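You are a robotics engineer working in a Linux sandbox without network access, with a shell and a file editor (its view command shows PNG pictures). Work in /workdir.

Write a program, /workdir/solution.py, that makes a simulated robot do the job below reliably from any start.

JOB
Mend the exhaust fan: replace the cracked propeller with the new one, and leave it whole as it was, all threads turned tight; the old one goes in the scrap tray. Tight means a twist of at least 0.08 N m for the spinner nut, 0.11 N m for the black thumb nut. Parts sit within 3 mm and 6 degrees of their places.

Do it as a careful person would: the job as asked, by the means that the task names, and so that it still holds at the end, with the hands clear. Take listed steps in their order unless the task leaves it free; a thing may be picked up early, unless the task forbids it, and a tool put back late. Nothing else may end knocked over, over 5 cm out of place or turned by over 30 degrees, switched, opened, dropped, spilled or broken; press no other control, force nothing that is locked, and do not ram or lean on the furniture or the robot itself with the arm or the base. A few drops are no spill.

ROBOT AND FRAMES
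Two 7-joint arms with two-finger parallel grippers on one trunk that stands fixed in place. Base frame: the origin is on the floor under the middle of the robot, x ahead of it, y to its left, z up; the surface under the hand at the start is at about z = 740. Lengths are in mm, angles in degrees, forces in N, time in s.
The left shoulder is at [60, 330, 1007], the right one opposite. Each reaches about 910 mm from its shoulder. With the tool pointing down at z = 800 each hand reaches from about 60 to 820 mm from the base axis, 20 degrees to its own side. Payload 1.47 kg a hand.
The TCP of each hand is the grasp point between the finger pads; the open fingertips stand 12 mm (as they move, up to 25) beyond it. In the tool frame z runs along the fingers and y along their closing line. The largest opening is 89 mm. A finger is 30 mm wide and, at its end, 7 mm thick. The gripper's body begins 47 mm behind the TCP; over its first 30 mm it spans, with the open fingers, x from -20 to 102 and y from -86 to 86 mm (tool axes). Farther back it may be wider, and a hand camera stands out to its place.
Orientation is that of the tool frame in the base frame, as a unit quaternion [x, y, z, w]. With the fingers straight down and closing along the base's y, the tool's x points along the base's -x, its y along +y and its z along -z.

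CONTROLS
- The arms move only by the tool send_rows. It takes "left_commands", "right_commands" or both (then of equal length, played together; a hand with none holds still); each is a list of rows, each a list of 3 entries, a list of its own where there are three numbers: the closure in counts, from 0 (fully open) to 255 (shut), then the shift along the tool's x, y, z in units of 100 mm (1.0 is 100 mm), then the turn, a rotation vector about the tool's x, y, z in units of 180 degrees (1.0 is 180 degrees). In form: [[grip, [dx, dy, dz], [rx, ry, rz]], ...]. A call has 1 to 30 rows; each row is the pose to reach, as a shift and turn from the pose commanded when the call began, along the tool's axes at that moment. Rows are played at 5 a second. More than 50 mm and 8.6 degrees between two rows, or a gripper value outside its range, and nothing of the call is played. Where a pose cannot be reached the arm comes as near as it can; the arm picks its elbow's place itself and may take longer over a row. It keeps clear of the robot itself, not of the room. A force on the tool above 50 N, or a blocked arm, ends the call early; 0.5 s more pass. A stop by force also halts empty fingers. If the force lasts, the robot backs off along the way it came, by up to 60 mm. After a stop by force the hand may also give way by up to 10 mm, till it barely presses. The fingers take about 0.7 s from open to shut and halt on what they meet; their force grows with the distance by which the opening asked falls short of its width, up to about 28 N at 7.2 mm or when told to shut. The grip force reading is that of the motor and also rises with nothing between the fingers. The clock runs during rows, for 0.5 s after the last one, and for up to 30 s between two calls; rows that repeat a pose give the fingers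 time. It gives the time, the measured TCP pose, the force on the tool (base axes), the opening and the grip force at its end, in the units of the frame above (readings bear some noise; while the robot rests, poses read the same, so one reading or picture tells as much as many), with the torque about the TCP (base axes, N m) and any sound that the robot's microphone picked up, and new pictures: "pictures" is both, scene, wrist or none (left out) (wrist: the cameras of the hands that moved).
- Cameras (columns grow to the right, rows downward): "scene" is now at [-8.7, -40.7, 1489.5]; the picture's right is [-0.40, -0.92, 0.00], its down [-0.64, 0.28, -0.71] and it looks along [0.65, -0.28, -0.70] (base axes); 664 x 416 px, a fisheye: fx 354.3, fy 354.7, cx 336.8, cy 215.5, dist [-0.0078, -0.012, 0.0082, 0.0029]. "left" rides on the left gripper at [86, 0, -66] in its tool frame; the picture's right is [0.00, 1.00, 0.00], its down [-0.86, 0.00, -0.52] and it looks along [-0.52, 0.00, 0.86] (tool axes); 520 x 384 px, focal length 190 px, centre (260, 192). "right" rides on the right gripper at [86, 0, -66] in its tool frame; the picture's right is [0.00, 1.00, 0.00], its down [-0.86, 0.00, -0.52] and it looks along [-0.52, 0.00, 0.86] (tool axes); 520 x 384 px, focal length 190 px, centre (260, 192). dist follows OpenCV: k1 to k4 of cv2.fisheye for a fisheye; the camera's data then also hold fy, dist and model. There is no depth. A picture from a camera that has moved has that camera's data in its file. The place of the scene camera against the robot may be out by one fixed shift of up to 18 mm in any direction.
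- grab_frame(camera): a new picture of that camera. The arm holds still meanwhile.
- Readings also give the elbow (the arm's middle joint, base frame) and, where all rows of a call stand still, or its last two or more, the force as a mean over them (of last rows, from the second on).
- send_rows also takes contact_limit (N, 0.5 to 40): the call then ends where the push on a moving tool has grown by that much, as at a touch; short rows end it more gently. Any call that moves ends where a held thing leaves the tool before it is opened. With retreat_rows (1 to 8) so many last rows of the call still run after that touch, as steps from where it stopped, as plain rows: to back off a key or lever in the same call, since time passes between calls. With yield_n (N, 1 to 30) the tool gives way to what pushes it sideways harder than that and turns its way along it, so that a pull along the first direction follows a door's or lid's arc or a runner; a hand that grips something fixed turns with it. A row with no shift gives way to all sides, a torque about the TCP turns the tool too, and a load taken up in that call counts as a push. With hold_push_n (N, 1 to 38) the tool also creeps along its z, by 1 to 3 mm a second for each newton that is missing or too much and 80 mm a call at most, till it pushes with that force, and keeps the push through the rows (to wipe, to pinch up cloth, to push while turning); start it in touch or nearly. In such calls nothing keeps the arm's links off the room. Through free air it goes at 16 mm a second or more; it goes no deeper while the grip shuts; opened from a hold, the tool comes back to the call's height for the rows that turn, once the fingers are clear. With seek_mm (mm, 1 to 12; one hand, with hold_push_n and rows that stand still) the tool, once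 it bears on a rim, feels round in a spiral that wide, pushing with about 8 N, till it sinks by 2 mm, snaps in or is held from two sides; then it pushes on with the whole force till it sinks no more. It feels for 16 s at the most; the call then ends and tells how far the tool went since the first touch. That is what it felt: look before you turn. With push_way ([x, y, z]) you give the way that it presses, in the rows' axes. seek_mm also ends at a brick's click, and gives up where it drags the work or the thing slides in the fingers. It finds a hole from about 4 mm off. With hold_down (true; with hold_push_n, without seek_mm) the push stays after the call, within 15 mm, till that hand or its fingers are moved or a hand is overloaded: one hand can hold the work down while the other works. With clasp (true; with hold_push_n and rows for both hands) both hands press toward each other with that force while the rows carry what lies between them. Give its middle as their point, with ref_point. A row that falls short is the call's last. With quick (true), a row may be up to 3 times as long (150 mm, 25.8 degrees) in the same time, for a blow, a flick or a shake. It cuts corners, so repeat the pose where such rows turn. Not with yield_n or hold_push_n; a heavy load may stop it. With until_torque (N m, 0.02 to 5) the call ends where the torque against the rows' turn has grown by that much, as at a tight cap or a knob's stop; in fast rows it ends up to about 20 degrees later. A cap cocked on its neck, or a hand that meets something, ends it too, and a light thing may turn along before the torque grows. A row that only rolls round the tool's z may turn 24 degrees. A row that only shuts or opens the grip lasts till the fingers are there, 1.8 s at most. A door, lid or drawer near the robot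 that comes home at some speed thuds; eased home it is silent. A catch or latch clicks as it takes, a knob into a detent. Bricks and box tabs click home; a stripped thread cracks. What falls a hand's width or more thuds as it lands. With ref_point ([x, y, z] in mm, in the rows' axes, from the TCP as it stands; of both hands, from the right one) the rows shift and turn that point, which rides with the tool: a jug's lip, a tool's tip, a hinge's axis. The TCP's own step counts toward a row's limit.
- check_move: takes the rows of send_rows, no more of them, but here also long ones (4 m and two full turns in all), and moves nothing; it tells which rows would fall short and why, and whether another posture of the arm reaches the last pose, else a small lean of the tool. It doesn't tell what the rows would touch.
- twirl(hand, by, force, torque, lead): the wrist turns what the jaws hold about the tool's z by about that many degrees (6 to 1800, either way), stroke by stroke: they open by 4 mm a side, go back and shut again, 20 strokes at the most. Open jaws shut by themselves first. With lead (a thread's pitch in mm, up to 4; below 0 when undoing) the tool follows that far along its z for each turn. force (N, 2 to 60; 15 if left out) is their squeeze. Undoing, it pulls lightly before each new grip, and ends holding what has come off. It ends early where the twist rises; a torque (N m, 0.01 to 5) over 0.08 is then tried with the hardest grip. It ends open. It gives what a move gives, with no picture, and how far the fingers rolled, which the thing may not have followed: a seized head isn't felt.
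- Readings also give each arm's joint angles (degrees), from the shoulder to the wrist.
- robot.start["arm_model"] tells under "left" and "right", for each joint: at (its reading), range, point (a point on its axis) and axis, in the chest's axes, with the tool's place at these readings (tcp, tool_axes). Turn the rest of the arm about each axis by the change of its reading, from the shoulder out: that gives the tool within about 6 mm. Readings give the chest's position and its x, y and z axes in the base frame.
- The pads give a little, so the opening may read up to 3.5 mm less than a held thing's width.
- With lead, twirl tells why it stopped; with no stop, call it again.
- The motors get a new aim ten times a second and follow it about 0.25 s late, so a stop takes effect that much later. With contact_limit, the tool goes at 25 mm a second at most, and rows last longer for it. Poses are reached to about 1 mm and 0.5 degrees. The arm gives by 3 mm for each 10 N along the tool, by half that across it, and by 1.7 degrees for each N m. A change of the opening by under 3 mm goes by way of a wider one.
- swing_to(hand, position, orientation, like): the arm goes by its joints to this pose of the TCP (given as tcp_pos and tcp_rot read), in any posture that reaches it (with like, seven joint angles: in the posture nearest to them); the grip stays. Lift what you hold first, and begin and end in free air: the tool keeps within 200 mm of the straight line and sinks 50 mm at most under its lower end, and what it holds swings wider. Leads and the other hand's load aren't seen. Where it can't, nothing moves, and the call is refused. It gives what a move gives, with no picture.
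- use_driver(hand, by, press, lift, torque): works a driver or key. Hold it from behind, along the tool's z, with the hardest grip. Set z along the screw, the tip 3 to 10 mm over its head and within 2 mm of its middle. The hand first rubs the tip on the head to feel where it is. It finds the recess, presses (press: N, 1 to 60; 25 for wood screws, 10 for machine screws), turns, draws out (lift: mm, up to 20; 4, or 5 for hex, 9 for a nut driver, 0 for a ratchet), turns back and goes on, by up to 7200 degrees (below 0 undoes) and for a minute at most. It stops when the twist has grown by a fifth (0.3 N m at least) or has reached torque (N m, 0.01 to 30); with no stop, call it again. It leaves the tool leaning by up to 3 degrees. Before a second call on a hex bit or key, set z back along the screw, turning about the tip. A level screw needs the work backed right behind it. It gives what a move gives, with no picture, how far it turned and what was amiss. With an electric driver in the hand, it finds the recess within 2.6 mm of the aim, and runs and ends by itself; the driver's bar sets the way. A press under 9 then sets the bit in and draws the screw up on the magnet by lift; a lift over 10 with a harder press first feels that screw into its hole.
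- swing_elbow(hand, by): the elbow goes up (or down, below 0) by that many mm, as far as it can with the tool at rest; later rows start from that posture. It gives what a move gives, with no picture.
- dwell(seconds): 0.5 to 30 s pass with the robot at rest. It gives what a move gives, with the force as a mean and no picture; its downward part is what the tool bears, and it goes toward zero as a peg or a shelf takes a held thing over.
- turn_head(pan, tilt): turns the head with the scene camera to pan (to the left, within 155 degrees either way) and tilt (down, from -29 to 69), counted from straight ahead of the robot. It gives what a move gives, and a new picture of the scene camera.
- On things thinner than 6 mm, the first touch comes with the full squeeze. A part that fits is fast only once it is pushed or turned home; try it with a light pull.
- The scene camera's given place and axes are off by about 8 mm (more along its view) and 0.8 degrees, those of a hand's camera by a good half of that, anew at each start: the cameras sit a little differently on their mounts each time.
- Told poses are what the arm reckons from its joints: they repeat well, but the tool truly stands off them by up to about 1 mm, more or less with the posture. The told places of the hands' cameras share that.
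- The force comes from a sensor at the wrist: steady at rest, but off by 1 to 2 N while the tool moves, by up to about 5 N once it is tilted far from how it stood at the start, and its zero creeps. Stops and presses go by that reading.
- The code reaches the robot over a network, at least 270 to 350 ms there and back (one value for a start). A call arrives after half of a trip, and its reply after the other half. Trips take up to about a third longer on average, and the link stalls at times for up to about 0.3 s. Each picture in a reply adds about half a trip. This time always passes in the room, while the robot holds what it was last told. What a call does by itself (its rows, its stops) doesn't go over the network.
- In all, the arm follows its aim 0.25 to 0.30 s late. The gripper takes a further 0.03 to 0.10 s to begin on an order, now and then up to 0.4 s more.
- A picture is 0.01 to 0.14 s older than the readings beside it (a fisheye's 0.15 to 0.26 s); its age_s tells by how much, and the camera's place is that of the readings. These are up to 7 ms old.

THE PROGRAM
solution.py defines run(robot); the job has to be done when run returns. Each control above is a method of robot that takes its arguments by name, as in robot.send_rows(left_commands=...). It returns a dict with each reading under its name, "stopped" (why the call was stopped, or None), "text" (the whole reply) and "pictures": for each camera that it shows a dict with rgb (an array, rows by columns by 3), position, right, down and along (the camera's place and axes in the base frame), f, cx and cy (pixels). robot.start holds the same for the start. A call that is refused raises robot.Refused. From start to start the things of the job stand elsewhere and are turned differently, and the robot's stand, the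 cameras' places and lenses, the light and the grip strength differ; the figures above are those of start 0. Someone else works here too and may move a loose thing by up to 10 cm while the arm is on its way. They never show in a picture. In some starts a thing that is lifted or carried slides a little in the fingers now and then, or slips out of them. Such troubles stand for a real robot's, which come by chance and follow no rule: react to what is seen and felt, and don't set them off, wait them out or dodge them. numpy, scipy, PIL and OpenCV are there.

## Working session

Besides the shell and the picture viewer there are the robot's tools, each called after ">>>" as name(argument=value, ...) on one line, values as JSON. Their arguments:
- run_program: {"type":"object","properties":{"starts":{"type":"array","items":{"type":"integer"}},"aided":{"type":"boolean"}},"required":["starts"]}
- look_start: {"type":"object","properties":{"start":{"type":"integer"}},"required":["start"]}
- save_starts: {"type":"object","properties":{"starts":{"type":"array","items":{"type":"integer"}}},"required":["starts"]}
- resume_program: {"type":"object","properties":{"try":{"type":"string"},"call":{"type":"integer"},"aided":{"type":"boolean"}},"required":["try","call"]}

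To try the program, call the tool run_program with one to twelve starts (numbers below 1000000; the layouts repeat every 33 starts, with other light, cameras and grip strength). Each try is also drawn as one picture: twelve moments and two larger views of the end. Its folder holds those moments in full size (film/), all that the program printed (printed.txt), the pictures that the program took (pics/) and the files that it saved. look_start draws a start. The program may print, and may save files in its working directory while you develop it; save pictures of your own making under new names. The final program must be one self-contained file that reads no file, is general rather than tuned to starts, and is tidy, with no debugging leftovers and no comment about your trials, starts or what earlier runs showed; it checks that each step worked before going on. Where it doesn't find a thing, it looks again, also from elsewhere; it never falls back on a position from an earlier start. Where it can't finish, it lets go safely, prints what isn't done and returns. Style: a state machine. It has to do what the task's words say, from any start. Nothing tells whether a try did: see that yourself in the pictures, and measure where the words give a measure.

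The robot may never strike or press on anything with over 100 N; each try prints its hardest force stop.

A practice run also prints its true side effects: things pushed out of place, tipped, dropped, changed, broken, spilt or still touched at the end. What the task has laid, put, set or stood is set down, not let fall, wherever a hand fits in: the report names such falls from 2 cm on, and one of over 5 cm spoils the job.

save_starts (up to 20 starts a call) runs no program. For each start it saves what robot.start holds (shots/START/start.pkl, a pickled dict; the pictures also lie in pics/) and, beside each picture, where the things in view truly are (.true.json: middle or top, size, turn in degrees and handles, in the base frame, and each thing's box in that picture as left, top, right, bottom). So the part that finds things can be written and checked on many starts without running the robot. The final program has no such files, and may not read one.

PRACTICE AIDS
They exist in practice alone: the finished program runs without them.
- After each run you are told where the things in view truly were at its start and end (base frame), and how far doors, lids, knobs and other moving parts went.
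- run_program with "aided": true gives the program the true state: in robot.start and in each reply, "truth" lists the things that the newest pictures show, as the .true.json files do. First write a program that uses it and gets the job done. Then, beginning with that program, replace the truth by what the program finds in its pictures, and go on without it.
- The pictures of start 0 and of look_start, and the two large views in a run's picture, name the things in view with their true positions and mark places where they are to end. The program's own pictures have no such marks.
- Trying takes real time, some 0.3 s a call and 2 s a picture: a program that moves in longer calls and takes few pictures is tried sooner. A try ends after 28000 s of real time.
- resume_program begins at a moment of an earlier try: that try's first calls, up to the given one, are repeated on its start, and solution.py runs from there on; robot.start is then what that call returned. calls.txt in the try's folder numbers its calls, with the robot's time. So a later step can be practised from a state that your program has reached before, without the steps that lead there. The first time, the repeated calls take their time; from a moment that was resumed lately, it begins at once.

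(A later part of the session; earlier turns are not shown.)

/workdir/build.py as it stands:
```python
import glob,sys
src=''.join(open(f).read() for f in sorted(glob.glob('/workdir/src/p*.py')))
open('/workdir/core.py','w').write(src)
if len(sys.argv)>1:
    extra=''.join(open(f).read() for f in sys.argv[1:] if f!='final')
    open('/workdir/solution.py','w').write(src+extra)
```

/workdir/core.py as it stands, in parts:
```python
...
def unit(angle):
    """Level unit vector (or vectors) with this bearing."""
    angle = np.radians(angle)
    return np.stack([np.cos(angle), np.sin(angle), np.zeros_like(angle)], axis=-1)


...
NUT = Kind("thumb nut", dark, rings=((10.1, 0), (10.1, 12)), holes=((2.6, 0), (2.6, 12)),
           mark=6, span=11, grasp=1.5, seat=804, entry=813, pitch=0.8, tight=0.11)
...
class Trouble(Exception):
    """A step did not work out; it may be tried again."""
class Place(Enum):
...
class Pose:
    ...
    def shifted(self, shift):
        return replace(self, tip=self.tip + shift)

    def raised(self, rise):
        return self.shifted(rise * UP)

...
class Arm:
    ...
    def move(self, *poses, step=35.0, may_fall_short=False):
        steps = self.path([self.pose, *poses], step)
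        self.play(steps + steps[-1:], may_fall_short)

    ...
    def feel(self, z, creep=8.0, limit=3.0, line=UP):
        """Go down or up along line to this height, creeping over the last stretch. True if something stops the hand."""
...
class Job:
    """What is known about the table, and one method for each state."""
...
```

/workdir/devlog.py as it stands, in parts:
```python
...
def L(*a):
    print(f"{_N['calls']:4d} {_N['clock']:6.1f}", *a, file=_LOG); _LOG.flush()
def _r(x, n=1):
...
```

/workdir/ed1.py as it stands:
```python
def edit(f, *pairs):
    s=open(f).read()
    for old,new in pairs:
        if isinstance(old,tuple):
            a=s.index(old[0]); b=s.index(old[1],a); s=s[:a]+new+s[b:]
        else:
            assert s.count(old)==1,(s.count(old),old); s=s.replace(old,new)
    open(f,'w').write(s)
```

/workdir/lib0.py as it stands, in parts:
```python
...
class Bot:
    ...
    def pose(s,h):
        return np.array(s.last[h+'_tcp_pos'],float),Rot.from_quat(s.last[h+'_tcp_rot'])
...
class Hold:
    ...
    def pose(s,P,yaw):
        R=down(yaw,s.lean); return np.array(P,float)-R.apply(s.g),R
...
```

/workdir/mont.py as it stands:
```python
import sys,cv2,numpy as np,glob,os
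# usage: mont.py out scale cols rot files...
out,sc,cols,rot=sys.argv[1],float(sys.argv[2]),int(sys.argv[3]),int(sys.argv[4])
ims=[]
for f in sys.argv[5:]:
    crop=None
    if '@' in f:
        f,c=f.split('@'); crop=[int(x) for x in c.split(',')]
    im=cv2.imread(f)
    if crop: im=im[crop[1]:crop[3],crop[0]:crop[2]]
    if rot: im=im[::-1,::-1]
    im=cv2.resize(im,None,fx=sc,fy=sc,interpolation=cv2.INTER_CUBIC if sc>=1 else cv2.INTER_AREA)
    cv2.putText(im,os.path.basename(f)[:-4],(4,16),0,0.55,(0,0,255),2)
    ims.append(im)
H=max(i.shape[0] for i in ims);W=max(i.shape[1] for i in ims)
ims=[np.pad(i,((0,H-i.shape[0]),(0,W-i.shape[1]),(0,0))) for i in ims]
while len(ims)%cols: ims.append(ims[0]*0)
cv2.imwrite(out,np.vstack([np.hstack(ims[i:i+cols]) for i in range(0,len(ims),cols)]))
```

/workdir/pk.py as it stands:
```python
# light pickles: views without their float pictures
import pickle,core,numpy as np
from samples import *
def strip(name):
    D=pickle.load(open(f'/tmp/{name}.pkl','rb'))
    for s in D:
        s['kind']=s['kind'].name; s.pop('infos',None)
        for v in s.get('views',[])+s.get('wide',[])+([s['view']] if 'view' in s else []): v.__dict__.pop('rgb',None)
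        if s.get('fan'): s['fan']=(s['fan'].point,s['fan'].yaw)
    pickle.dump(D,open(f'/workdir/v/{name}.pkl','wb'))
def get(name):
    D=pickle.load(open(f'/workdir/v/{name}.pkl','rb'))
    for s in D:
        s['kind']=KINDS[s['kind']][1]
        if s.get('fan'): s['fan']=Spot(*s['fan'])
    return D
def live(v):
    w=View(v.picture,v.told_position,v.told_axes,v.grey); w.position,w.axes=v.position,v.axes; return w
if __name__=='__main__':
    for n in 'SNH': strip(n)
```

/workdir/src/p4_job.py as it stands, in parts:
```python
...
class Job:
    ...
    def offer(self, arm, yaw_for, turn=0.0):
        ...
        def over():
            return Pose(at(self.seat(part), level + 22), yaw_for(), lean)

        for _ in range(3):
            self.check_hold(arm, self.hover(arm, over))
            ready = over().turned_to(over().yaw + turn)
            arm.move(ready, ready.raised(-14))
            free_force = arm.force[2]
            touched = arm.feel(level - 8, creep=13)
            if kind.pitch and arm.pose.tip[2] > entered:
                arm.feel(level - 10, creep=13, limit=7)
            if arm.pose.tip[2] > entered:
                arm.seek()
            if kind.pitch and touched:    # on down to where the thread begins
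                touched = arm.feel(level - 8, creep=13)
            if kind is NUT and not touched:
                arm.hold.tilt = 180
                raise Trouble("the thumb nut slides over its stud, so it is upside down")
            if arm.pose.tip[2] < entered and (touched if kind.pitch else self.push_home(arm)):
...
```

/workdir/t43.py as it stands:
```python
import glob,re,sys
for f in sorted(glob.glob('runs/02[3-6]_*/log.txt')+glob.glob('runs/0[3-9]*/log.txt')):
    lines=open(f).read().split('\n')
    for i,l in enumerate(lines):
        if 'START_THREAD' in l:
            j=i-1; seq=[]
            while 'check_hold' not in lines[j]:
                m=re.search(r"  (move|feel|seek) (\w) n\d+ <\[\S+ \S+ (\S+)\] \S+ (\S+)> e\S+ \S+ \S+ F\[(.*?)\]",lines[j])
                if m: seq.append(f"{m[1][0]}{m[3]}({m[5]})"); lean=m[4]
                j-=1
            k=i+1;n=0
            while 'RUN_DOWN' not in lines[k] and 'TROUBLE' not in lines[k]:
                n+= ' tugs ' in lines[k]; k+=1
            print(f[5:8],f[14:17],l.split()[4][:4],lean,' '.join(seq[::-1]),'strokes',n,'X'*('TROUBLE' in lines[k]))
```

```bash
cd /workdir && ls runs/029_start140/pics | tr '\n' ' ' | sed 's/[0-9]*_[a-z]*.json //g'; cat t33.py | head -50; cat reg1.py | head -40
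```

```text
311_left.png 312_right.png 315_scene.png 316_right.png 317_right.png 318_right.png 319_right.png 320_right.png 326_right.png 327_right.png 335_scene.png 339_right.png 342_right.png 343_right.png 344_right.png 347_right.png 348_right.png 349_right.png 351_right.png 356_right.png 363_scene.png 367_right.png 368_right.png 369_right.png 370_right.png 377_scene.png 381_right.png 384_right.png 385_right.png 392_scene.png 396_right.png 399_right.png 400_right.png 403_right.png 404_right.png 405_right.png 406_right.png 411_right.png 451_left.png 452_left.png 453_left.png 454_left.png from pk import *
import sys,time,collections,itertools
CH={'thumb nut':6,'spinner nut':8,'guard':15,'cracked propeller':13,'new propeller':13}
n=0;bad=0;used=[]
for i,s in enumerate(get('D')):
    kind=s['kind']
    if len(sys.argv)>1 and sys.argv[1] not in kind.name: continue
    views=[live(v) for v in s['views']]; sp=None; n+=1
    for j in range(1,len(views)):
        sp=first_of(find_part([o,views[j]],kind,s['guess'],r,s['twins']) for r in (40,150) for o in views[:j])
        if sp: break
    h=f"{i} {s['run']} {kind.name[:6]} rel {np.round(turned(s['p']-at(s['fan'].point,0),-s['fan'].yaw-45))} tilt {s['truth'].get('tilt',0)} views {j+1}/{len(views)}"
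    if sp is None: print(h,'NONE'); bad+=1; continue
    used.append(j+1)
    e=sp.point+CH[kind.name]*sp.axis-s['p']; tl=math.degrees(math.acos(sp.axis[2]))
    if np.linalg.norm(e)>3 or j>2: print(h,'->',round(tl),'err',np.round(e,1))
print(n,'bad',bad,'mean views',np.mean(used))
# regression: find_part on logged stereo pairs, fit_part on single views
from dev import *; import core,sys
from core import *
import collections
names={'thumb nut':('black thumb nut',NUT,6),'spinner nut':('spinner nut',SPINNER,6.5),'guard':('small wire guard',GUARD,15),'cracked propeller':('cracked propeller',OLD,13),'new propeller':('new propeller',NEW,13)}
E=collections.defaultdict(list)
for run in sys.argv[1:]:
    run=run.replace('runs/',''); A=looks(run); seen=collections.Counter()
    for l in open(f'runs/{run}/log.txt'):
        m=re.match(r'\s*(\d+).*find_part\((.*?), \[(.*?)\], 40, (.*)\) ->',l)
        if m:
            c=int(m[1]); tn,kind,dz=names[m[2]]; guess=np.array([float(x) for x in m[3].split()])
            seen[m[2]]+=1
            if seen[m[2]]>3 or c-1 not in A: continue
            T=tr(A[c][1],tn)
            if not T: continue
            t=min(T,key=lambda t:apart(t,guess))
            r=find_part([A[c-1][0],A[c][0]],kind,guess,40)
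            if r is None: print('MISS',run,c,m[2],t)
            else: E[m[2]].append(apart(r.point,t))
        m=re.match(r'\s*(\d+).*fit_part\[(\w+)\]\((.*?), \[(.*?)\]\) -> (.*)',l)
        if m:
            c=int(m[1]); tn,kind,dz=names[m[3]]; guess=np.array([float(x) for x in m[4].split()])
            r=fit_part(A[c][0],kind,guess,8 if m[2]=='pick' else 12)
            if r is None: print('MISS1',run,c,m[2],m[3],m[5])
            else: E[m[3]+' '+m[2]].append(apart(r,guess))
for k,v in sorted(E.items()): print(k,len(v),np.percentile(v,[50,90,100]).round(2))
```

```bash
cd /workdir && P=runs/029_start140/pics && python3 mont.py v/m.png 0.8 3 0 $P/342_right.png $P/343_right.png $P/344_right.png $P/368_right.png $P/369_right.png $P/370_right.png && cat dev.py | head -40
```

```text
import json,glob,pickle,numpy as np,cv2
def load(f):
    d=json.load(open(f[:-4]+'.json')); d['rgb']=cv2.imread(f)[:,:,::-1].copy(); return d
def truth(s):
    T={}
    for f in glob.glob(f'shots/{s%33}/pics/*.true.json'):
        for t in json.load(open(f))['things']: T.setdefault(t['name'],t)
    return T
def pics(run,cam): return sorted(glob.glob(f'runs/{run}/pics/*_{cam}.png'))
S12=[0,1,2,6,7,9,17,19,23,24,26,30]
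import re
MOUNT=np.array([[0,1,0],[-.856,0,-.517],[-.517,0,.856]])
def views10(s,h):
    import core
    L=[l for l in open(f'runs/010_start{s}/printed.txt') if l.startswith('play') and f' {h} ' in l]
    out=[]
    for f,l in zip(pics(f'010_start{s}',h)[1:],L):
        d=load(f); p=np.array(eval(re.search(r' p=(\[.*?\])',l).group(1)))
        R=np.array([d['right'],d['down'],d['along']]).T@MOUNT
        out.append(core.View(d,position=p+R@[86.4,0,-66]))
    return out

def looks(run):
    """{call: (View, info, file)} for the logged hand pictures of a run"""
    import core
    V=pickle.load(open(f'runs/{run}/views.pkl','rb')); out={}
    for h in ('left','right'):
        fs=[(f,json.load(open(f[:-4]+'.json'))) for f in pics(run,h)]
        for c,v in V.items():
            if v['arm']!=h: continue
            best=min(fs,key=lambda x: np.linalg.norm(np.array(x[1]['position'])-v['told'][0])+100*np.abs(np.array([x[1][k] for k in('right','down','along')])-v['told'][1]).sum()+0.001*abs(int(x[0].split('/')[-1].split('_')[0])-c))
            d=load(best[0]); w=core.View(d,*v['told'],v['grey']); w.position,w.axes=v['position'],v['axes']
            if 'opening' in v: w.opening=v['opening']
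            out[c]=(w,v,best[0])
    return dict(sorted(out.items()))
def tr(info,name): return [np.array(t.get('centre',t.get('top')),float) for t in (info['truth'] or []) if t['name']==name]
```

View /workdir/v/m.png

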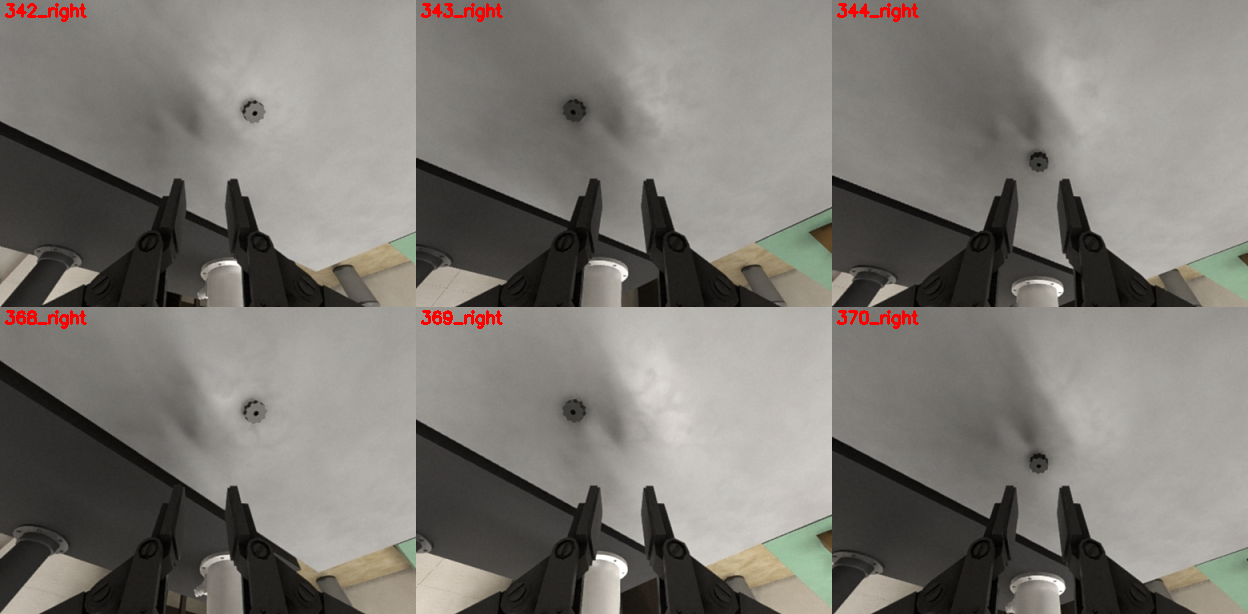

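```bash
cd /workdir && cat > ex15.py <<'EOF'

# ===== experiment: half sunk nuts and false alarms on the thread (practice only)
_S = {'done': set(), 'n': Counter()}
def once(k):
    if k in _S['done']: return False
    _S['done'].add(k); L('STAGED', k); return True
_offer = Job.offer
def offer(s, arm, yaw_for, turn=0.0):
    part = arm.hold.part
    r = _offer(s, arm, yaw_for, turn)
    if part.kind.pitch and once(('half', _r(part))):
        way = unit(np.random.uniform(0, 360)) * np.random.uniform(0.5, 1.5)
        arm.move(arm.pose.raised(2.6 if part.kind is NUT else 1.6).shifted(way))
    return r
Job.offer = offer
_check = Job.check_grip
def check_grip(arm, part):
    _check(arm, part)
    who = sys._getframe(1).f_code.co_name
    _S['n'][who, _r(part)] += 1
    n = _S['n'][who, _r(part)]
    if (who, _r(part), n) in (('unscrew', 'thumb nut1', 2), ('unscrew', 'spinner nut', 4), ('run_down', 'thumb nut0', 2), ('run_down', 'spinner nut', 5)):
        L('STAGED false alarm', who, _r(part))
        part.place = Place.LOST
        raise Trouble('staged')
Job.check_grip = staticmethod(check_grip)
EOF
python3 build.py devlog.py ex15.py
```

```text
(no output)
```

>>> run_program(starts=[142,143,144,145,146,147], aided=true)

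```text
start 142: the program ran to its end; ended at 1364 s after 440 calls; force stops 0; side effects: none; picture: runs/030_start142/film.png
truly, at the start (base frame, mm): new propeller middle [459.0, -182.0, 753.0], turned -96.0 degrees; small wire guard middle [650.0, 90.0, 817.0], turned -90.0 degrees; spinner nut middle [650.0, 90.0, 801.0], turned -90.0 degrees; black thumb nut middle [564.0, 176.0, 810.0], turned -90.0 degrees; black thumb nut middle [736.0, 4.0, 810.0], turned -90.0 degrees; cracked propeller middle [650.0, 90.0, 780.0], turned -90.0 degrees; scrap top [735.0, -190.0, 744.0], turned -85.0 degrees; exhaust fan middle [650.0, 90.0, 776.0], turned -90.0 degrees
truly, at the end (base frame, mm): new propeller middle [647.0, 93.0, 780.0], turned -91.0 degrees; small wire guard middle [647.0, 92.0, 817.0], turned -91.0 degrees; black thumb nut middle [563.0, 180.0, 810.0], turned 105.0 degrees; black thumb nut middle [731.0, 5.0, 810.0], turned -126.0 degrees; cracked propeller middle [735.0, -190.0, 757.0], turned -114.0 degrees; scrap top [735.0, -190.0, 744.0], turned -85.0 degrees; red cross screwdriver middle [500.0, -533.0, 811.0], turned -90.0 degrees; tool block middle [500.0, -535.0, 763.0], turned -90.0 degrees; pinion spindle middle [500.0, -630.0, 779.0], turned -90.0 degrees; worm gear middle [590.0, -590.0, 745.0], turned -92.0 degrees; parts block middle [500.0, -665.0, 750.0], turned -90.0 degrees; large spur gear middle [500.0, -690.0, 774.0], turned -90.0 degrees; worm shaft middle [690.0, -590.0, 759.0], turned -90.0 degrees; shaft rest middle [690.0, -590.0, 750.0], turned -90.0 degrees; yellow t-shirt middle [736.0, 501.0, 742.0], its own corners (two of the hem, then the upper outer ends) [[493.0, 651.0, 742.0],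 [517.0, 318.0, 742.0], [868.0, 257.0, 743.0], [833.0, 761.0, 743.0]], the middle of its top edge [938.0, 515.0, 742.0], 100% lying open
Setback, trying to undo the thumb nuts: staged
Setback, trying to undo the spinner nut: staged
Setback, trying to tighten the spinner nut: staged
Setback, trying to tighten the thumb nuts: staged
The fan is mended.
calls 440 clock 1364.0

start 143: the program ran to its end; ended at 1353 s after 433 calls; force stops 0; side effects: none; picture: runs/030_start143/film.png
truly, at the start (base frame, mm): new propeller middle [517.0, -196.0, 753.0], turned 8.0 degrees; small wire guard middle [650.0, 90.0, 817.0], turned -90.0 degrees; spinner nut middle [650.0, 90.0, 801.0], turned -90.0 degrees; black thumb nut middle [564.0, 176.0, 810.0], turned -90.0 degrees; black thumb nut middle [736.0, 4.0, 810.0], turned -90.0 degrees; cracked propeller middle [650.0, 90.0, 780.0], turned -90.0 degrees; scrap top [766.0, -181.0, 744.0], turned -86.0 degrees; exhaust fan middle [650.0, 90.0, 776.0], turned -90.0 degrees
truly, at the end (base frame, mm): new propeller middle [647.0, 92.0, 780.0], turned -1.0 degrees; small wire guard middle [647.0, 92.0, 817.0], turned -90.0 degrees; black thumb nut middle [561.0, 178.0, 810.0], turned -141.0 degrees; black thumb nut middle [732.0, 5.0, 810.0], turned -124.0 degrees; cracked propeller middle [767.0, -180.0, 757.0], turned -115.0 degrees; scrap top [766.0, -181.0, 744.0], turned -86.0 degrees; red cross screwdriver middle [500.0, -533.0, 811.0], turned -90.0 degrees; tool block middle [500.0, -535.0, 763.0], turned -90.0 degrees; pinion spindle middle [500.0, -630.0, 779.0], turned -90.0 degrees; worm gear middle [590.0, -590.0, 745.0], turned -92.0 degrees; parts block middle [500.0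, -665.0, 750.0], turned -90.0 degrees; large spur gear middle [500.0, -690.0, 774.0], turned -90.0 degrees; worm shaft middle [690.0, -590.0, 759.0], turned -90.0 degrees; shaft rest middle [690.0, -590.0, 750.0], turned -90.0 degrees; yellow t-shirt middle [736.0, 501.0, 742.0], its own corners (two of the hem, then the upper outer ends) [[493.0, 651.0, 742.0], [517.0, 318.0, 742.0], [868.0, 257.0, 743.0], [833.0, 761.0, 743.0]], the middle of its top edge [938.0, 515.0, 742.0], 100% lying open
Setback, trying to undo the thumb nuts: staged
Setback, trying to undo the spinner nut: staged
Setback, trying to tighten the spinner nut: staged
Setback, trying to tighten the thumb nuts: staged
The fan is mended.
calls 433 clock 1353.2

start 144: the program ran to its end; ended at 1458 s after 470 calls; force stops 0; side effects: none; picture: runs/030_start144/film.png
truly, at the start (base frame, mm): new propeller middle [511.0, -315.0, 753.0], turned 64.0 degrees; small wire guard middle [650.0, -10.0, 817.0], turned -90.0 degrees; spinner nut middle [650.0, -10.0, 801.0], turned -90.0 degrees; black thumb nut middle [564.0, 76.0, 810.0], turned -90.0 degrees; black thumb nut middle [736.0, -96.0, 810.0], turned -90.0 degrees; cracked propeller middle [650.0, -10.0, 780.0], turned -90.0 degrees; scrap top [752.0, -259.0, 744.0], turned -86.0 degrees; exhaust fan middle [650.0, -10.0, 776.0], turned -90.0 degrees
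truly, at the end (base frame, mm): new propeller middle [646.0, -13.0, 780.0], turned 90.0 degrees; small wire guard middle [645.0, -13.0, 817.0], turned -92.0 degrees; black thumb nut middle [562.0, 76.0, 810.0], turned -113.0 degrees; cracked propeller middle [752.0, -259.0, 757.0], turned -113.0 degrees; scrap top [752.0, -259.0, 744.0], turned -86.0 degrees; red cross screwdriver middle [500.0, -633.0, 811.0], turned -90.0 degrees; tool block middle [500.0, -635.0, 763.0], turned -90.0 degrees; yellow t-shirt middle [736.0, 401.0, 742.0], its own corners (two of the hem, then the upper outer ends) [[493.0, 551.0, 742.0], [517.0, 218.0, 742.0], [868.0, 157.0, 743.0], [833.0, 661.0, 743.0]], the middle of its top edge [938.0, 415.0, 742.0], 100% lying open
Setback, trying to undo the thumb nuts: staged
Setback, trying to undo the spinner nut: staged
Setback, trying to tighten the spinner nut: staged
Setback, trying to tighten the thumb nuts: staged
Setback, trying to tighten the thumb nuts: the thumb nut has left the fingers
Setback, trying to tighten the thumb nuts: the thumb nut does not stand on the open table
The fan is mended.
calls 470 clock 1457.7

start 145: the program ran to its end; ended at 1346 s after 434 calls; force stops 0; side effects: none; picture: runs/030_start145/film.png
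truly, at the start (base frame, mm): new propeller middle [516.0, -165.0, 753.0], turned -93.0 degrees; small wire guard middle [600.0, 90.0, 817.0], turned -90.0 degrees; spinner nut middle [600.0, 90.0, 801.0], turned -90.0 degrees; black thumb nut middle [514.0, 176.0, 810.0], turned -90.0 degrees; black thumb nut middle [686.0, 4.0, 810.0], turned -90.0 degrees; cracked propeller middle [600.0, 90.0, 780.0], turned -90.0 degrees; scrap top [722.0, -150.0, 744.0], turned -90.0 degrees; exhaust fan middle [600.0, 90.0, 776.0], turned -90.0 degrees
truly, at the end (base frame, mm): new propeller middle [598.0, 95.0, 780.0], turned -90.0 degrees; small wire guard middle [598.0, 95.0, 817.0], turned -91.0 degrees; black thumb nut middle [512.0, 181.0, 810.0], turned 102.0 degrees; black thumb nut middle [683.0, 8.0, 810.0], turned -92.0 degrees; cracked propeller middle [721.0, -149.0, 757.0], turned -113.0 degrees; scrap top [722.0, -150.0, 744.0], turned -90.0 degrees; red cross screwdriver middle [450.0, -534.0, 811.0], turned -90.0 degrees; tool block middle [450.0, -535.0, 763.0], turned -90.0 degrees; pinion spindle middle [450.0, -630.0, 779.0], turned -90.0 degrees; worm gear middle [540.0, -590.0, 745.0], turned -92.0 degrees; parts block middle [450.0, -665.0, 750.0], turned -90.0 degrees; large spur gear middle [450.0, -690.0, 774.0], turned -90.0 degrees; worm shaft middle [640.0, -590.0, 759.0], turned -90.0 degrees; yellow t-shirt middle [686.0, 501.0, 742.0], its own corners (two of the hem, then the upper outer ends) [[443.0, 651.0, 742.0], [467.0, 318.0, 742.0], [818.0, 257.0, 743.0], [783.0, 761.0, 743.0]], the middle of its top edge [888.0, 515.0, 742.0], 100% lying open; shaft rest middle [640.0, -590.0, 750.0], turned -90.0 degrees; exhaust fan middle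 [598.0, 95.0, 776.0], turned -90.0 degrees
Setback, trying to undo the thumb nuts: staged
Setback, trying to undo the spinner nut: staged
Setback, trying to tighten the spinner nut: staged
Setback, trying to tighten the thumb nuts: staged
The fan is mended.
calls 434 clock 1345.3

start 146: the program ran to its end; ended at 1402 s after 437 calls; force stops 0; side effects: none; picture: runs/030_start146/film.png
truly, at the start (base frame, mm): new propeller middle [463.0, -154.0, 753.0], turned 84.0 degrees; small wire guard middle [650.0, 90.0, 817.0], turned -90.0 degrees; spinner nut middle [650.0, 90.0, 801.0], turned -90.0 degrees; black thumb nut middle [564.0, 176.0, 810.0], turned -90.0 degrees; black thumb nut middle [736.0, 4.0, 810.0], turned -90.0 degrees; cracked propeller middle [650.0, 90.0, 780.0], turned -90.0 degrees; scrap top [762.0, -180.0, 744.0], turned -84.0 degrees; exhaust fan middle [650.0, 90.0, 776.0], turned -90.0 degrees; scrap tray middle [762.0, -180.0, 752.0], turned -84.0 degrees
truly, at the end (base frame, mm): new propeller middle [644.0, 90.0, 780.0], turned 91.0 degrees; small wire guard middle [644.0, 90.0, 817.0], turned -89.0 degrees; black thumb nut middle [557.0, 175.0, 810.0], turned 110.0 degrees; black thumb nut middle [731.0, 5.0, 810.0], turned -126.0 degrees; cracked propeller middle [762.0, -180.0, 757.0], turned -114.0 degrees; scrap top [762.0, -180.0, 744.0], turned -84.0 degrees; red cross screwdriver middle [500.0, -534.0, 811.0], turned -90.0 degrees; tool block middle [500.0, -535.0, 763.0], turned -90.0 degrees; pinion spindle middle [500.0, -630.0, 779.0], turned -90.0 degrees; worm gear middle [590.0, -590.0, 745.0], turned -92.0 degrees; parts block middle [500.0, -665.0, 750.0], turned -90.0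 degrees; large spur gear middle [500.0, -690.0, 774.0], turned -90.0 degrees; worm shaft middle [690.0, -591.0, 759.0], turned -90.0 degrees; shaft rest middle [690.0, -590.0, 750.0], turned -90.0 degrees; yellow t-shirt middle [736.0, 500.0, 742.0], its own corners (two of the hem, then the upper outer ends) [[493.0, 650.0, 742.0], [517.0, 318.0, 742.0], [868.0, 257.0, 743.0], [833.0, 760.0, 743.0]], the middle of its top edge [939.0, 515.0, 742.0], 100% lying open
Setback, trying to undo the thumb nuts: staged
Setback, trying to undo the spinner nut: staged
Setback, trying to tighten the spinner nut: staged
Setback, trying to tighten the thumb nuts: staged
The fan is mended.
calls 437 clock 1402.2

start 147: the program ran to its end; ended at 1459 s after 468 calls; force stops 0; side effects: none; picture: runs/030_start147/film.png
truly, at the start (base frame, mm): new propeller middle [424.0, -286.0, 753.0], turned 101.0 degrees; small wire guard middle [600.0, -10.0, 817.0], turned -90.0 degrees; spinner nut middle [600.0, -10.0, 801.0], turned -90.0 degrees; black thumb nut middle [514.0, 76.0, 810.0], turned -90.0 degrees; black thumb nut middle [686.0, -96.0, 810.0], turned -90.0 degrees; cracked propeller middle [600.0, -10.0, 780.0], turned -90.0 degrees; scrap top [726.0, -291.0, 744.0], turned -90.0 degrees; exhaust fan middle [600.0, -10.0, 776.0], turned -90.0 degrees; red cross screwdriver middle [450.0, -634.0, 811.0], turned -90.0 degrees
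truly, at the end (base frame, mm): new propeller middle [595.0, -6.0, 780.0], turned 91.0 degrees; small wire guard middle [595.0, -7.0, 817.0], turned -91.0 degrees; spinner nut middle [595.0, -6.0, 801.0], turned 131.0 degrees; black thumb nut middle [510.0, 81.0, 810.0], turned -144.0 degrees; black thumb nut middle [680.0, -93.0, 810.0], turned 75.0 degrees; cracked propeller middle [726.0, -291.0, 757.0], turned -117.0 degrees; scrap top [726.0, -291.0, 744.0], turned -90.0 degrees; red cross screwdriver middle [450.0, -634.0, 811.0], turned -90.0 degrees; tool block middle [450.0, -635.0, 763.0], turned -90.0 degrees; yellow t-shirt middle [686.0, 401.0, 742.0], its own corners (two of the hem, then the upper outer ends) [[443.0, 551.0, 742.0], [467.0, 218.0, 742.0], [818.0, 157.0, 743.0], [783.0, 661.0, 743.0]], the middle of its top edge [888.0, 415.0, 742.0], 100% lying open; worm gear middle [540.0, -690.0, 745.0], turned -92.0 degrees; scrap tray middle [726.0, -291.0, 752.0], turned -90.0 degrees; parts block middle [450.0, -765.0, 750.0], turned -90.0 degrees
Setback, trying to undo the thumb nuts: staged
Setback, trying to undo the spinner nut: staged
Setback, trying to tighten the spinner nut: staged
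Setback, trying to tighten the thumb nuts: the thumb nut slides over its stud, so it is upside down
Setback, trying to tighten the thumb nuts: the thumb nut slides over its stud, so it is upside down
Setback, trying to tighten the thumb nuts: staged
The fan is mended.
calls 468 clock 1458.7
```

```bash
cd /workdir && n=$(grep -n "upside down" runs/030_start147/log.txt | head -1 | cut -d: -f1); sed -n "$((n-14)),$((n))p" runs/030_start147/log.txt | cut -c1-330; echo ...; n=$(grep -n "upside down" runs/030_start147/log.txt | tail -1 | cut -d: -f1); sed -n "$((n-9)),$((n))p" runs/030_start147/log.txt | cut -c1-260; python3 t43.py | grep -E "^030" | sort -k3,3 -k4,4n | cut -c1-200
```

```text
 263  842.6     fit_part[pick](thumb nut, [370.4 177.0 740.0]) -> [0.00 -0.50]
 263  842.6 GRASP left thumb nut0 [370.4 176.8 740.0] <[370.4 177.0 741.5] 153.8 0>
 264  844.3   move l n3 <[370.8 176.7 774.1] 153.7 0> e[0.4 -0.1 0.1] F[1.0 -0.6 -0.2] Tz0.020 w31.3 J1/7=9/-2 
 265  847.6   feel l n12 <[370.6 176.8 741.4] 153.7 0> e[0.2 0.0 -0.1] F[1.0 -0.3 -0.4] Tz0.010 w31.3 J1/7=9/1 
 266  849.3   set_grip l n3 <[370.6 176.8 741.5] 153.7 0> e[0.2 0.0 0.0] F[1.2 -0.4 -0.4] Tz0.020 w20.0 J1/7=9/1 
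 267  851.2   move l n5 <[370.2 177.1 766.8] 153.7 0> e[-0.2 0.3 0.3] F[1.2 -0.6 -0.3] Tz0.010 w20.0 J1/7=9/-1 
 267  851.2 OFFER left f 119.00
 268  854.5     truth new 599 -9 780 y91.0; guard 599 -9 817 y-90.0; spin 599 -9 801 y131.0; nut 514 78 844 y15.0 TILT1; nut 254 162 746 y58.0; old 726 -291 757 y-117.0; tray 726 -291 744 y-90.0; fan 599 -9 776 y-90.0
 268  854.5   look l n12 <[513.3 77.4 837.3] 150.9 0> e[-0.6 -0.3 0.8] F[1.1 -0.5 -0.4] Tz0.020 w20.0 J1/7=12/5 
 268  854.5     find_fan(([599.2 -9.0 802.0] 134.53)) -> ([598.05 -8.85 802.00] 134.50)
 268  854.5     fit_part[check_hold](thumb nut, [513.3 77.4 835.8]) -> [-2.00 1.50]
 269  859.2   move l n18 <[513.1 77.9 823.1] 269.7 0> e[0.3 0.0 0.6] F[1.1 -0.6 -0.3] Tz0.020 w20.0 J1/7=27/120 
 270  862.4   feel l n12 <[512.7 77.8 807.9] 269.7 0> e[-0.1 -0.1 1.4] F[0.9 -0.2 -0.1] Tz-0.000 w20.0 J1/7=27/120 ["stopped in row 12 (left hand): the force on the tool changed by as much as was asked; the commanded pose now lies on the row's line, as far along as the tool got"]
 271  863.8   feel l n3 <[512.7 77.8 807.9] 269.7 0> e[-0.1 -0.1 1.4] F[0.4 -0.1 2.2] Tz-0.000 w20.0 J1/7=27/120 
 271  863.8 TROUBLE offer Trouble('the thumb nut slides over its stud, so it is upside down')
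...
 303  958.5 OFFER left f 119.00
 304  962.0     truth new 596 -7 780 y91.0; guard 596 -7 817 y-91.0; spin 596 -6 801 y131.0; nut 514 78 841 y106.0 TILT180; nut 254 162 746 y58.0; old 726 -291 757 y-117.0; tray 726 -291 744 y-90.0; fan 596 -6 776 y-91.0
 304  962.0   look l n13 <[512.8 77.9 836.6] 151.0 0> e[0.0 0.1 0.1] F[1.5 -0.4 0.4] Tz0.010 w20.0 J1/7=12/5 
 304  962.0     find_fan(([598.1 -8.9 802.0] 134.50)) -> ([595.73 -5.87 802.00] 134.33)
 304  962.0     fit_part[check_hold](thumb nut, [512.8 77.9 835.1]) -> [0.50 0.00]
 305  966.7   move l n18 <[510.7 81.7 823.2] 270.0 0> e[-0.0 0.6 0.7] F[1.3 -0.4 0.3] Tz0.010 w20.0 J1/7=26/120 
 306  969.2   feel l n12 <[510.5 80.9 813.8] 269.9 0> e[-0.2 -0.2 7.3] F[0.9 -1.3 -0.2] Tz-0.000 w20.0 J1/7=26/120 ["stopped in row 8 (left hand): the force on the tool changed by as much as was asked; the commanded pose now lies on the row's line, as far alon
 307  971.9   feel l n9 <[510.6 80.7 805.9] 269.9 0> e[-0.1 -0.4 1.4] F[0.0 -1.2 3.0] Tz0.020 w20.0 J1/7=26/120 
 308  973.4   feel l n3 <[510.5 80.9 806.6] 269.9 0> e[-0.2 -0.2 0.1] F[1.1 -1.4 0.0] Tz0.010 w20.0 J1/7=26/120 
 308  973.4 TROUBLE offer Trouble('the thumb nut slides over its stud, so it is upside down')
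030 142 spin 0 m813.8(0.0 0.9 0.4) f803.4(0.1 0.6 0.8) f803.3(0.5 0.7 0.5) strokes 1 
030 142 spin 0 m814.6(-0.1 0.9 0.3) f802.9(-0.6 0.5 0.0) f802.9(-0.4 0.6 0.6) m803.2(-1.5 0.1 -0.1) strokes 1 
030 143 spin 0 m814.7(0.0 -0.5 -0.3) f803.5(1.6 -1.2 -0.6) f803.5(0.4 -0.6 0.2) m803.5(0.8 -0.9 -2.3) strokes 1 
030 143 spin 0 m815.3(-0.1 -0.5 0.3) f803.4(0.5 -0.4 -0.4) f803.4(-1.4 -0.1 1.0) strokes 1 
030 144 spin 0 m814.1(0.1 -0.5 0.5) f803.6(0.8 -0.2 0.3) f803.5(0.7 -0.3 0.8) strokes 1 
030 144 spin 0 m815.2(0.1 -0.4 0.2) f803.2(-0.7 -0.6 0.5) f803.2(0.2 -0.4 0.5) m803.2(1.8 2.0 -1.6) strokes 1 
030 145 spin 0 m814.5(-0.5 -0.6 -0.3) f804.0(1.4 -0.9 -3.9) f803.9(-0.2 -0.6 0.5) strokes 1 
030 145 spin 0 m815.1(-0.5 -0.3 -0.1) f803.7(-0.3 -0.2 0.0) f803.7(-0.3 -0.1 0.2) m803.7(-3.2 -1.8 -1.5) strokes 1 
030 146 spin 0 m814.6(-0.4 0.4 -0.7) f803.5(-0.2 0.3 -0.6) f803.5(-0.7 0.6 0.4) strokes 1 
030 146 spin 0 m814.8(-0.3 0.6 0.0) f803.0(0.3 0.4 0.0) f803.0(0.4 0.3 -0.1) m803.0(0.7 2.3 -1.9) strokes 1 
030 147 spin 0 m815.0(-0.3 0.2 0.1) f804.3(0.4 0.0 -2.5) f804.4(-0.5 0.1 0.6) m805.6(0.9 0.4 0.5) strokes 1 
030 147 spin 0 m815.0(-0.4 0.3 0.4) f802.5(-0.4 0.3 0.4) f802.4(-0.1 0.7 0.4) strokes 1 
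030 142 thum 0 m822.3(-0.1 0.2 0.3) f810.5(-0.2 0.4 0.5) f810.5(-0.4 0.3 0.7) m812.3(-2.1 2.5 0.2) strokes 2 
030 142 thum 0 m822.4(-0.4 0.2 0.8) f810.0(-0.2 0.4 0.9) f810.0(-0.1 0.5 1.1) strokes 1 
030 143 thum 0 m822.3(-0.1 -0.6 0.4) f810.3(-0.9 -0.6 0.2) f810.3(0.0 -0.6 0.3) m810.3(0.6 0.7 -4.8) strokes 2 
030 143 thum 0 m823.0(-0.1 -0.4 0.5) f814.2(-0.1 -0.5 0.6) f814.1(-0.3 -0.4 0.7) s810.3(0.3 -0.6 0.7) f810.3(0.3 -0.5 0.3) strokes 1 
030 144 thum 0 m821.6(0.3 -0.1 0.6) f809.2(0.2 -0.4 0.4) f809.2(0.7 -0.4 0.5) strokes 1 
030 144 thum 0 m822.3(0.3 0.1 0.6) f810.2(0.6 -0.1 0.7) f810.2(0.8 0.0 0.9) m812.7(0.9 -1.4 0.5) strokes 2 
030 145 thum 0 m822.6(-0.5 -0.9 -0.1) f810.1(-0.5 -0.7 0.5) f810.1(0.0 -0.8 0.0) strokes 1 
030 145 thum 0 m822.7(-0.6 -0.9 0.1) f809.6(0.0 -1.3 -2.3) f809.6(-1.1 -0.7 -0.1) m812.1(-0.8 -0.8 0.0) strokes 1 
030 146 thum 0 m821.7(-0.5 0.8 -1.0) f810.3(-0.1 0.9 -0.6) f810.3(-0.1 0.9 -0.8) strokes 1 
030 146 thum 0 m822.1(-0.4 0.5 -0.6) f814.0(-0.6 1.2 -0.4) f810.6(-0.7 1.0 -0.1) f810.6(-0.1 1.0 -0.5) m812.9(-3.2 1.3 -1.0) strokes 2 
030 147 thum 0 m821.9(1.6 -1.0 0.0) f809.7(2.1 -1.4 -1.9) f809.7(0.8 -0.8 0.5) m812.5(1.5 -0.7 0.0) strokes 2 
030 147 thum 0 m822.6(1.7 -1.0 0.2) f810.1(1.5 -1.1 0.1) f810.1(1.5 -0.9 0.6) strokes 1 
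030 147 thum 0 m822.8(-0.3 0.1 -0.4) f811.0(-0.1 0.1 -0.2) f811.0(-0.1 0.3 0.3) m813.8(-2.7 0.8 -1.0) strokes 1 
030 142 thum 22 m825.7(-0.7 0.2 0.0) f814.3(-0.2 -0.1 0.2) f814.3(-0.3 0.0 1.0) m814.3(0.0 1.5 -2.9) strokes 2 
030 143 thum 22 m825.2(-0.2 -0.9 0.4) f817.4(-0.8 -1.1 0.7) f813.9(-0.2 -1.0 1.0) f813.9(-0.1 -1.0 0.5) m813.8(-2.7 -0.6 -2.9) strokes 2 
030 144 thum 22 m826.6(-0.1 -0.1 0.5) f813.1(0.0 0.0 0.9) f813.1(0.0 0.1 1.0) m813.1(0.9 1.5 -2.6) strokes 1 
030 145 thum 22 m826.5(-0.4 -0.9 -0.3) f813.3(-0.8 -0.8 0.4) f813.3(0.6 -1.7 -0.2) m813.3(0.8 -1.7 -3.2) strokes 1 
030 146 thum 22 m826.0(-0.5 0.8 -1.4) f813.9(-0.5 1.2 -1.0) f813.9(-0.5 1.3 -1.0) m815.5(-0.7 -0.1 -1.7) strokes 2 
```

```bash
cd /workdir && python3 - <<'EOF'
from ed1 import edit
edit('src/p4_job.py',
('''                touched = arm.feel(level - 8, creep=13)
            if kind is NUT and not touched:
''','''                touched = arm.feel(arm.pose.tip[2] - 5)
            if kind is NUT and arm.pose.tip[2] < level - 7.6:
'''))
EOF
sed -n '/    def offer/,/    def push_home/p' src/p4_job.py; for s in 142 143 146; do grep -A9 "START_THREAD.*thumb nut0" runs/030_start$s/log.txt | head -10 | cut -c1-170; echo; done; grep -B3 -A3 "TROUBLE" runs/030_start144/log.txt | tail -22 | cut -c1-230
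```

```text
    def offer(self, arm, yaw_for, turn=0.0):
        """Bring the held part down over its stud or shaft, turned on by so much, and feel for it if need be.

        Gives the upward force that the hand reads while it hangs free.
        """
        part, lean = arm.hold.part, arm.hold.lean
        kind, level = part.kind, part.kind.entry + arm.hold.hang
        entered = level - 1.8

        def over():
            return Pose(at(self.seat(part), level + 22), yaw_for(), lean)

        for _ in range(3):
            self.check_hold(arm, self.hover(arm, over))
            ready = over().turned_to(over().yaw + turn)
            arm.move(ready, ready.raised(-14))
            free_force = arm.force[2]
            touched = arm.feel(level - 8, creep=13)
            if kind.pitch and arm.pose.tip[2] > entered:
                arm.feel(level - 10, creep=13, limit=7)
            if arm.pose.tip[2] > entered:
                arm.seek()
            if kind.pitch and touched:    # on down to where the thread begins
                touched = arm.feel(arm.pose.tip[2] - 5)
            if kind is NUT and arm.pose.tip[2] < level - 7.6:
                arm.hold.tilt = 180
                raise Trouble("the thumb nut slides over its stud, so it is upside down")
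            if arm.pose.tip[2] < entered and (touched if kind.pitch else self.push_home(arm)):
                return free_force
            arm.move(arm.pose.at_height(ready.tip[2]), step=8)
        raise Trouble(f"the {kind.name} does not go on")

    def push_home(self, arm):
 292  920.3 START_THREAD left thumb nut0 0.30
 293  925.1   tugs l n20 <[562.8 177.1 816.3] 44.2 0> e[-0.3 0.0 0.4] F[-0.2 0.6 0.4] Tz0.000 w20.2 J1/7=3/-114 
 294  927.3   feel l n6 <[562.6 177.1 810.6] 44.2 0> e[-0.5 0.0 0.5] F[0.0 0.5 0.5] Tz0.000 w20.2 J1/7=3/-114 ["stopped in row 6 (left hand): the force on the tool change
 295  931.0   turn_freely l n13 <[562.7 176.9 810.3] 282.2 0> e[-0.4 -0.1 -0.3] F[-0.2 0.5 0.3] Tz0.000 w31.3 J1/7=35/112 
 296  932.8   set_grip l n3 <[562.8 176.9 810.4] 282.1 0> e[-0.3 -0.1 -0.2] F[0.3 0.7 0.5] Tz0.010 w20.2 J1/7=35/112 
 297  937.6   tugs l n20 <[561.8 176.7 809.7] 43.9 0> e[-1.3 -0.4 -3.2] F[1.4 -0.4 -5.9] Tz-0.010 w20.2 J1/7=2/-114 
 297  937.6 RUN_DOWN left thumb nut0
 298  941.3   turn_freely l n13 <[562.7 176.9 809.9] 282.2 0> e[-0.5 -0.1 -0.2] F[0.0 0.4 0.4] Tz0.000 w31.3 J1/7=34/113 
 299  944.7   run_down l n12 <[562.5 177.3 809.6] 43.9 0> e[-0.7 0.2 0.1] F[-0.4 0.8 0.2] Tz-0.020 w20.2 J1/7=1/-114 
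 300  948.4   turn_freely l n13 <[562.7 177.6 809.8] 282.1 0> e[-0.4 0.6 0.3] F[0.1 0.4 0.3] Tz0.000 w31.3 J1/7=36/112 

 291  916.5 START_THREAD left thumb nut0 0.40
 292  921.4   tugs l n20 <[563.0 176.6 815.3] 44.2 0> e[-0.4 0.0 -0.4] F[0.2 -0.5 0.1] Tz-0.020 w20.4 J1/7=3/-114 
 293  923.4   feel l n6 <[563.0 176.5 810.2] 44.2 0> e[-0.3 -0.0 0.3] F[0.0 -0.7 -0.6] Tz-0.010 w20.4 J1/7=3/-114 ["stopped in row 6 (left hand): the force on the tool ch
 294  927.1   turn_freely l n13 <[563.6 176.1 810.9] 282.3 0> e[0.2 -0.5 0.7] F[0.2 -0.7 0.5] Tz-0.030 w31.6 J1/7=35/113 
 295  928.8   set_grip l n3 <[563.2 176.5 810.6] 282.3 0> e[-0.2 -0.1 0.4] F[-0.3 -0.5 0.6] Tz-0.020 w20.4 J1/7=35/113 
 296  933.7   tugs l n20 <[562.7 176.4 810.1] 44.2 0> e[-0.6 -0.1 -2.4] F[2.8 -1.6 -5.9] Tz0.000 w20.4 J1/7=2/-113 
 296  933.7 RUN_DOWN left thumb nut0
 297  937.4   turn_freely l n13 <[563.3 176.8 810.3] 282.5 0> e[0.0 0.2 0.6] F[0.2 -0.7 0.3] Tz-0.040 w31.6 J1/7=34/113 
 298  941.0   run_down l n12 <[562.5 176.2 810.1] 43.8 0> e[-0.8 -0.3 1.0] F[-2.2 0.0 1.3] Tz-0.020 w20.4 J1/7=1/-113 
 299  944.7   turn_freely l n13 <[562.9 176.2 809.7] 282.2 0> e[-0.4 -0.3 0.6] F[0.1 -0.5 0.5] Tz-0.020 w31.6 J1/7=36/112 

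 293  950.3 START_THREAD left thumb nut0 -0.60
 294  955.3   tugs l n20 <[559.4 174.1 815.6] 43.7 0> e[0.4 -0.3 -0.4] F[-0.3 0.8 -0.7] Tz-0.030 w20.0 J1/7=9/-116 
 295  957.4   feel l n6 <[559.0 174.1 810.9] 43.7 0> e[-0.0 -0.3 0.7] F[-0.7 0.5 -0.1] Tz-0.020 w20.0 J1/7=9/-116 
 296  961.1   turn_freely l n13 <[558.8 174.6 810.4] 281.8 0> e[-0.2 0.2 0.2] F[-0.1 0.9 -0.9] Tz-0.030 w31.1 J1/7=43/110 
 297  962.9   set_grip l n3 <[558.5 174.3 810.4] 281.6 0> e[-0.5 -0.1 0.2] F[-1.9 0.6 -0.3] Tz-0.020 w20.0 J1/7=43/109 
 298  967.8   tugs l n20 <[558.2 173.5 809.7] 43.2 0> e[-0.8 -0.9 -2.8] F[0.6 -2.3 -4.8] Tz-0.040 w20.0 J1/7=8/-117 
 298  967.8 RUN_DOWN left thumb nut0
 299  971.5   turn_freely l n13 <[559.5 174.3 809.9] 281.8 0> e[0.5 -0.1 0.2] F[-0.2 0.6 -0.6] Tz-0.030 w31.1 J1/7=42/110 
 300  975.2   run_down l n12 <[558.3 173.8 808.8] 43.3 0> e[-0.7 -0.6 -0.3] F[-1.8 -1.4 0.0] Tz-0.020 w20.0 J1/7=8/-116 
 301  979.0   turn_freely l n13 <[559.1 174.0 809.5] 281.6 0> e[0.1 -0.5 0.4] F[-0.4 0.6 -0.6] Tz-0.020 w31.1 J1/7=42/110 

 304  965.7   run_down l n12 <[561.3 75.2 809.8] 34.6 0> e[0.1 -0.7 1.0] F[0.1 0.2 0.4] Tz0.000 w19.9 J1/7=-5/-103 
 304  965.7 STAGED false alarm run_down thumb nut0
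 304  965.7 TROUBLE run_down Trouble('staged')
 304  965.7 RECOVER 
 305  967.4   set_grip l n3 <[561.3 75.2 809.8] 34.6 0> e[0.1 -0.7 1.0] F[0.4 0.0 0.4] Tz-0.010 w31.2 J1/7=-5/-103 
 305  967.4 RETRIEVE thumb nut0
--
 323 1026.8     free_place(([646.1 -11.9 802.0] 134.22), [386.1 58.1 802.0], 22, (([290.4 120.5 740.0],31),([753.0 -260.1 744.0],96),([752.6 -258.9 744.0],134.90),([386.1 -81.9 740.0],150)), f) -> [391.12 138.08 740.00]
 323 1026.8 SET_DOWN left [391.1 138.1 740.0] Place.TABLE
 324 1031.6   move l n20 <[397.6 136.9 786.5] 154.1 0> e[6.5 -1.2 15.0] F[0.1 -0.6 0.4] Tz-0.010 w0.0 J1/7=22/4 ['stopped in row 19 (left hand): the held thing left the tool']
 324 1031.6 TROUBLE set_down Trouble('the thumb nut has left the fingers')
 324 1031.6 RECOVER 
 325 1033.4   set_grip l n3 <[398.0 136.5 786.8] 154.1 0> e[0.4 -0.4 0.3] F[0.2 -0.2 0.3] Tz-0.010 w30.8 J1/7=22/4 
 325 1033.4 RETRIEVE thumb nut0
--
 337 1068.1   look l n9 <[448.7 61.0 852.2] 152.7 0> e[-0.1 -0.2 0.0] F[0.5 -0.2 0.6] Tz-0.010 w30.8 J1/7=13/10 
 337 1068.1     find_part(thumb nut, [514.6 93.8 740.0], 40, ([290.4 120.5 740.0])) -> ([514.88 93.93 740.00] 0.00)
 337 1068.1    -> True
 337 1068.1 TROUBLE pick Trouble('the thumb nut does not stand on the open table')
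 337 1068.1 RECOVER 
 338 1070.5   set_grip l n3 <[448.7 61.0 852.2] 152.7 0> e[-0.1 -0.2 0.0] F[0.4 -0.2 0.4] Tz-0.010 w42.1 J1/7=13/10 
 338 1070.5 RETRIEVE thumb nut0
```

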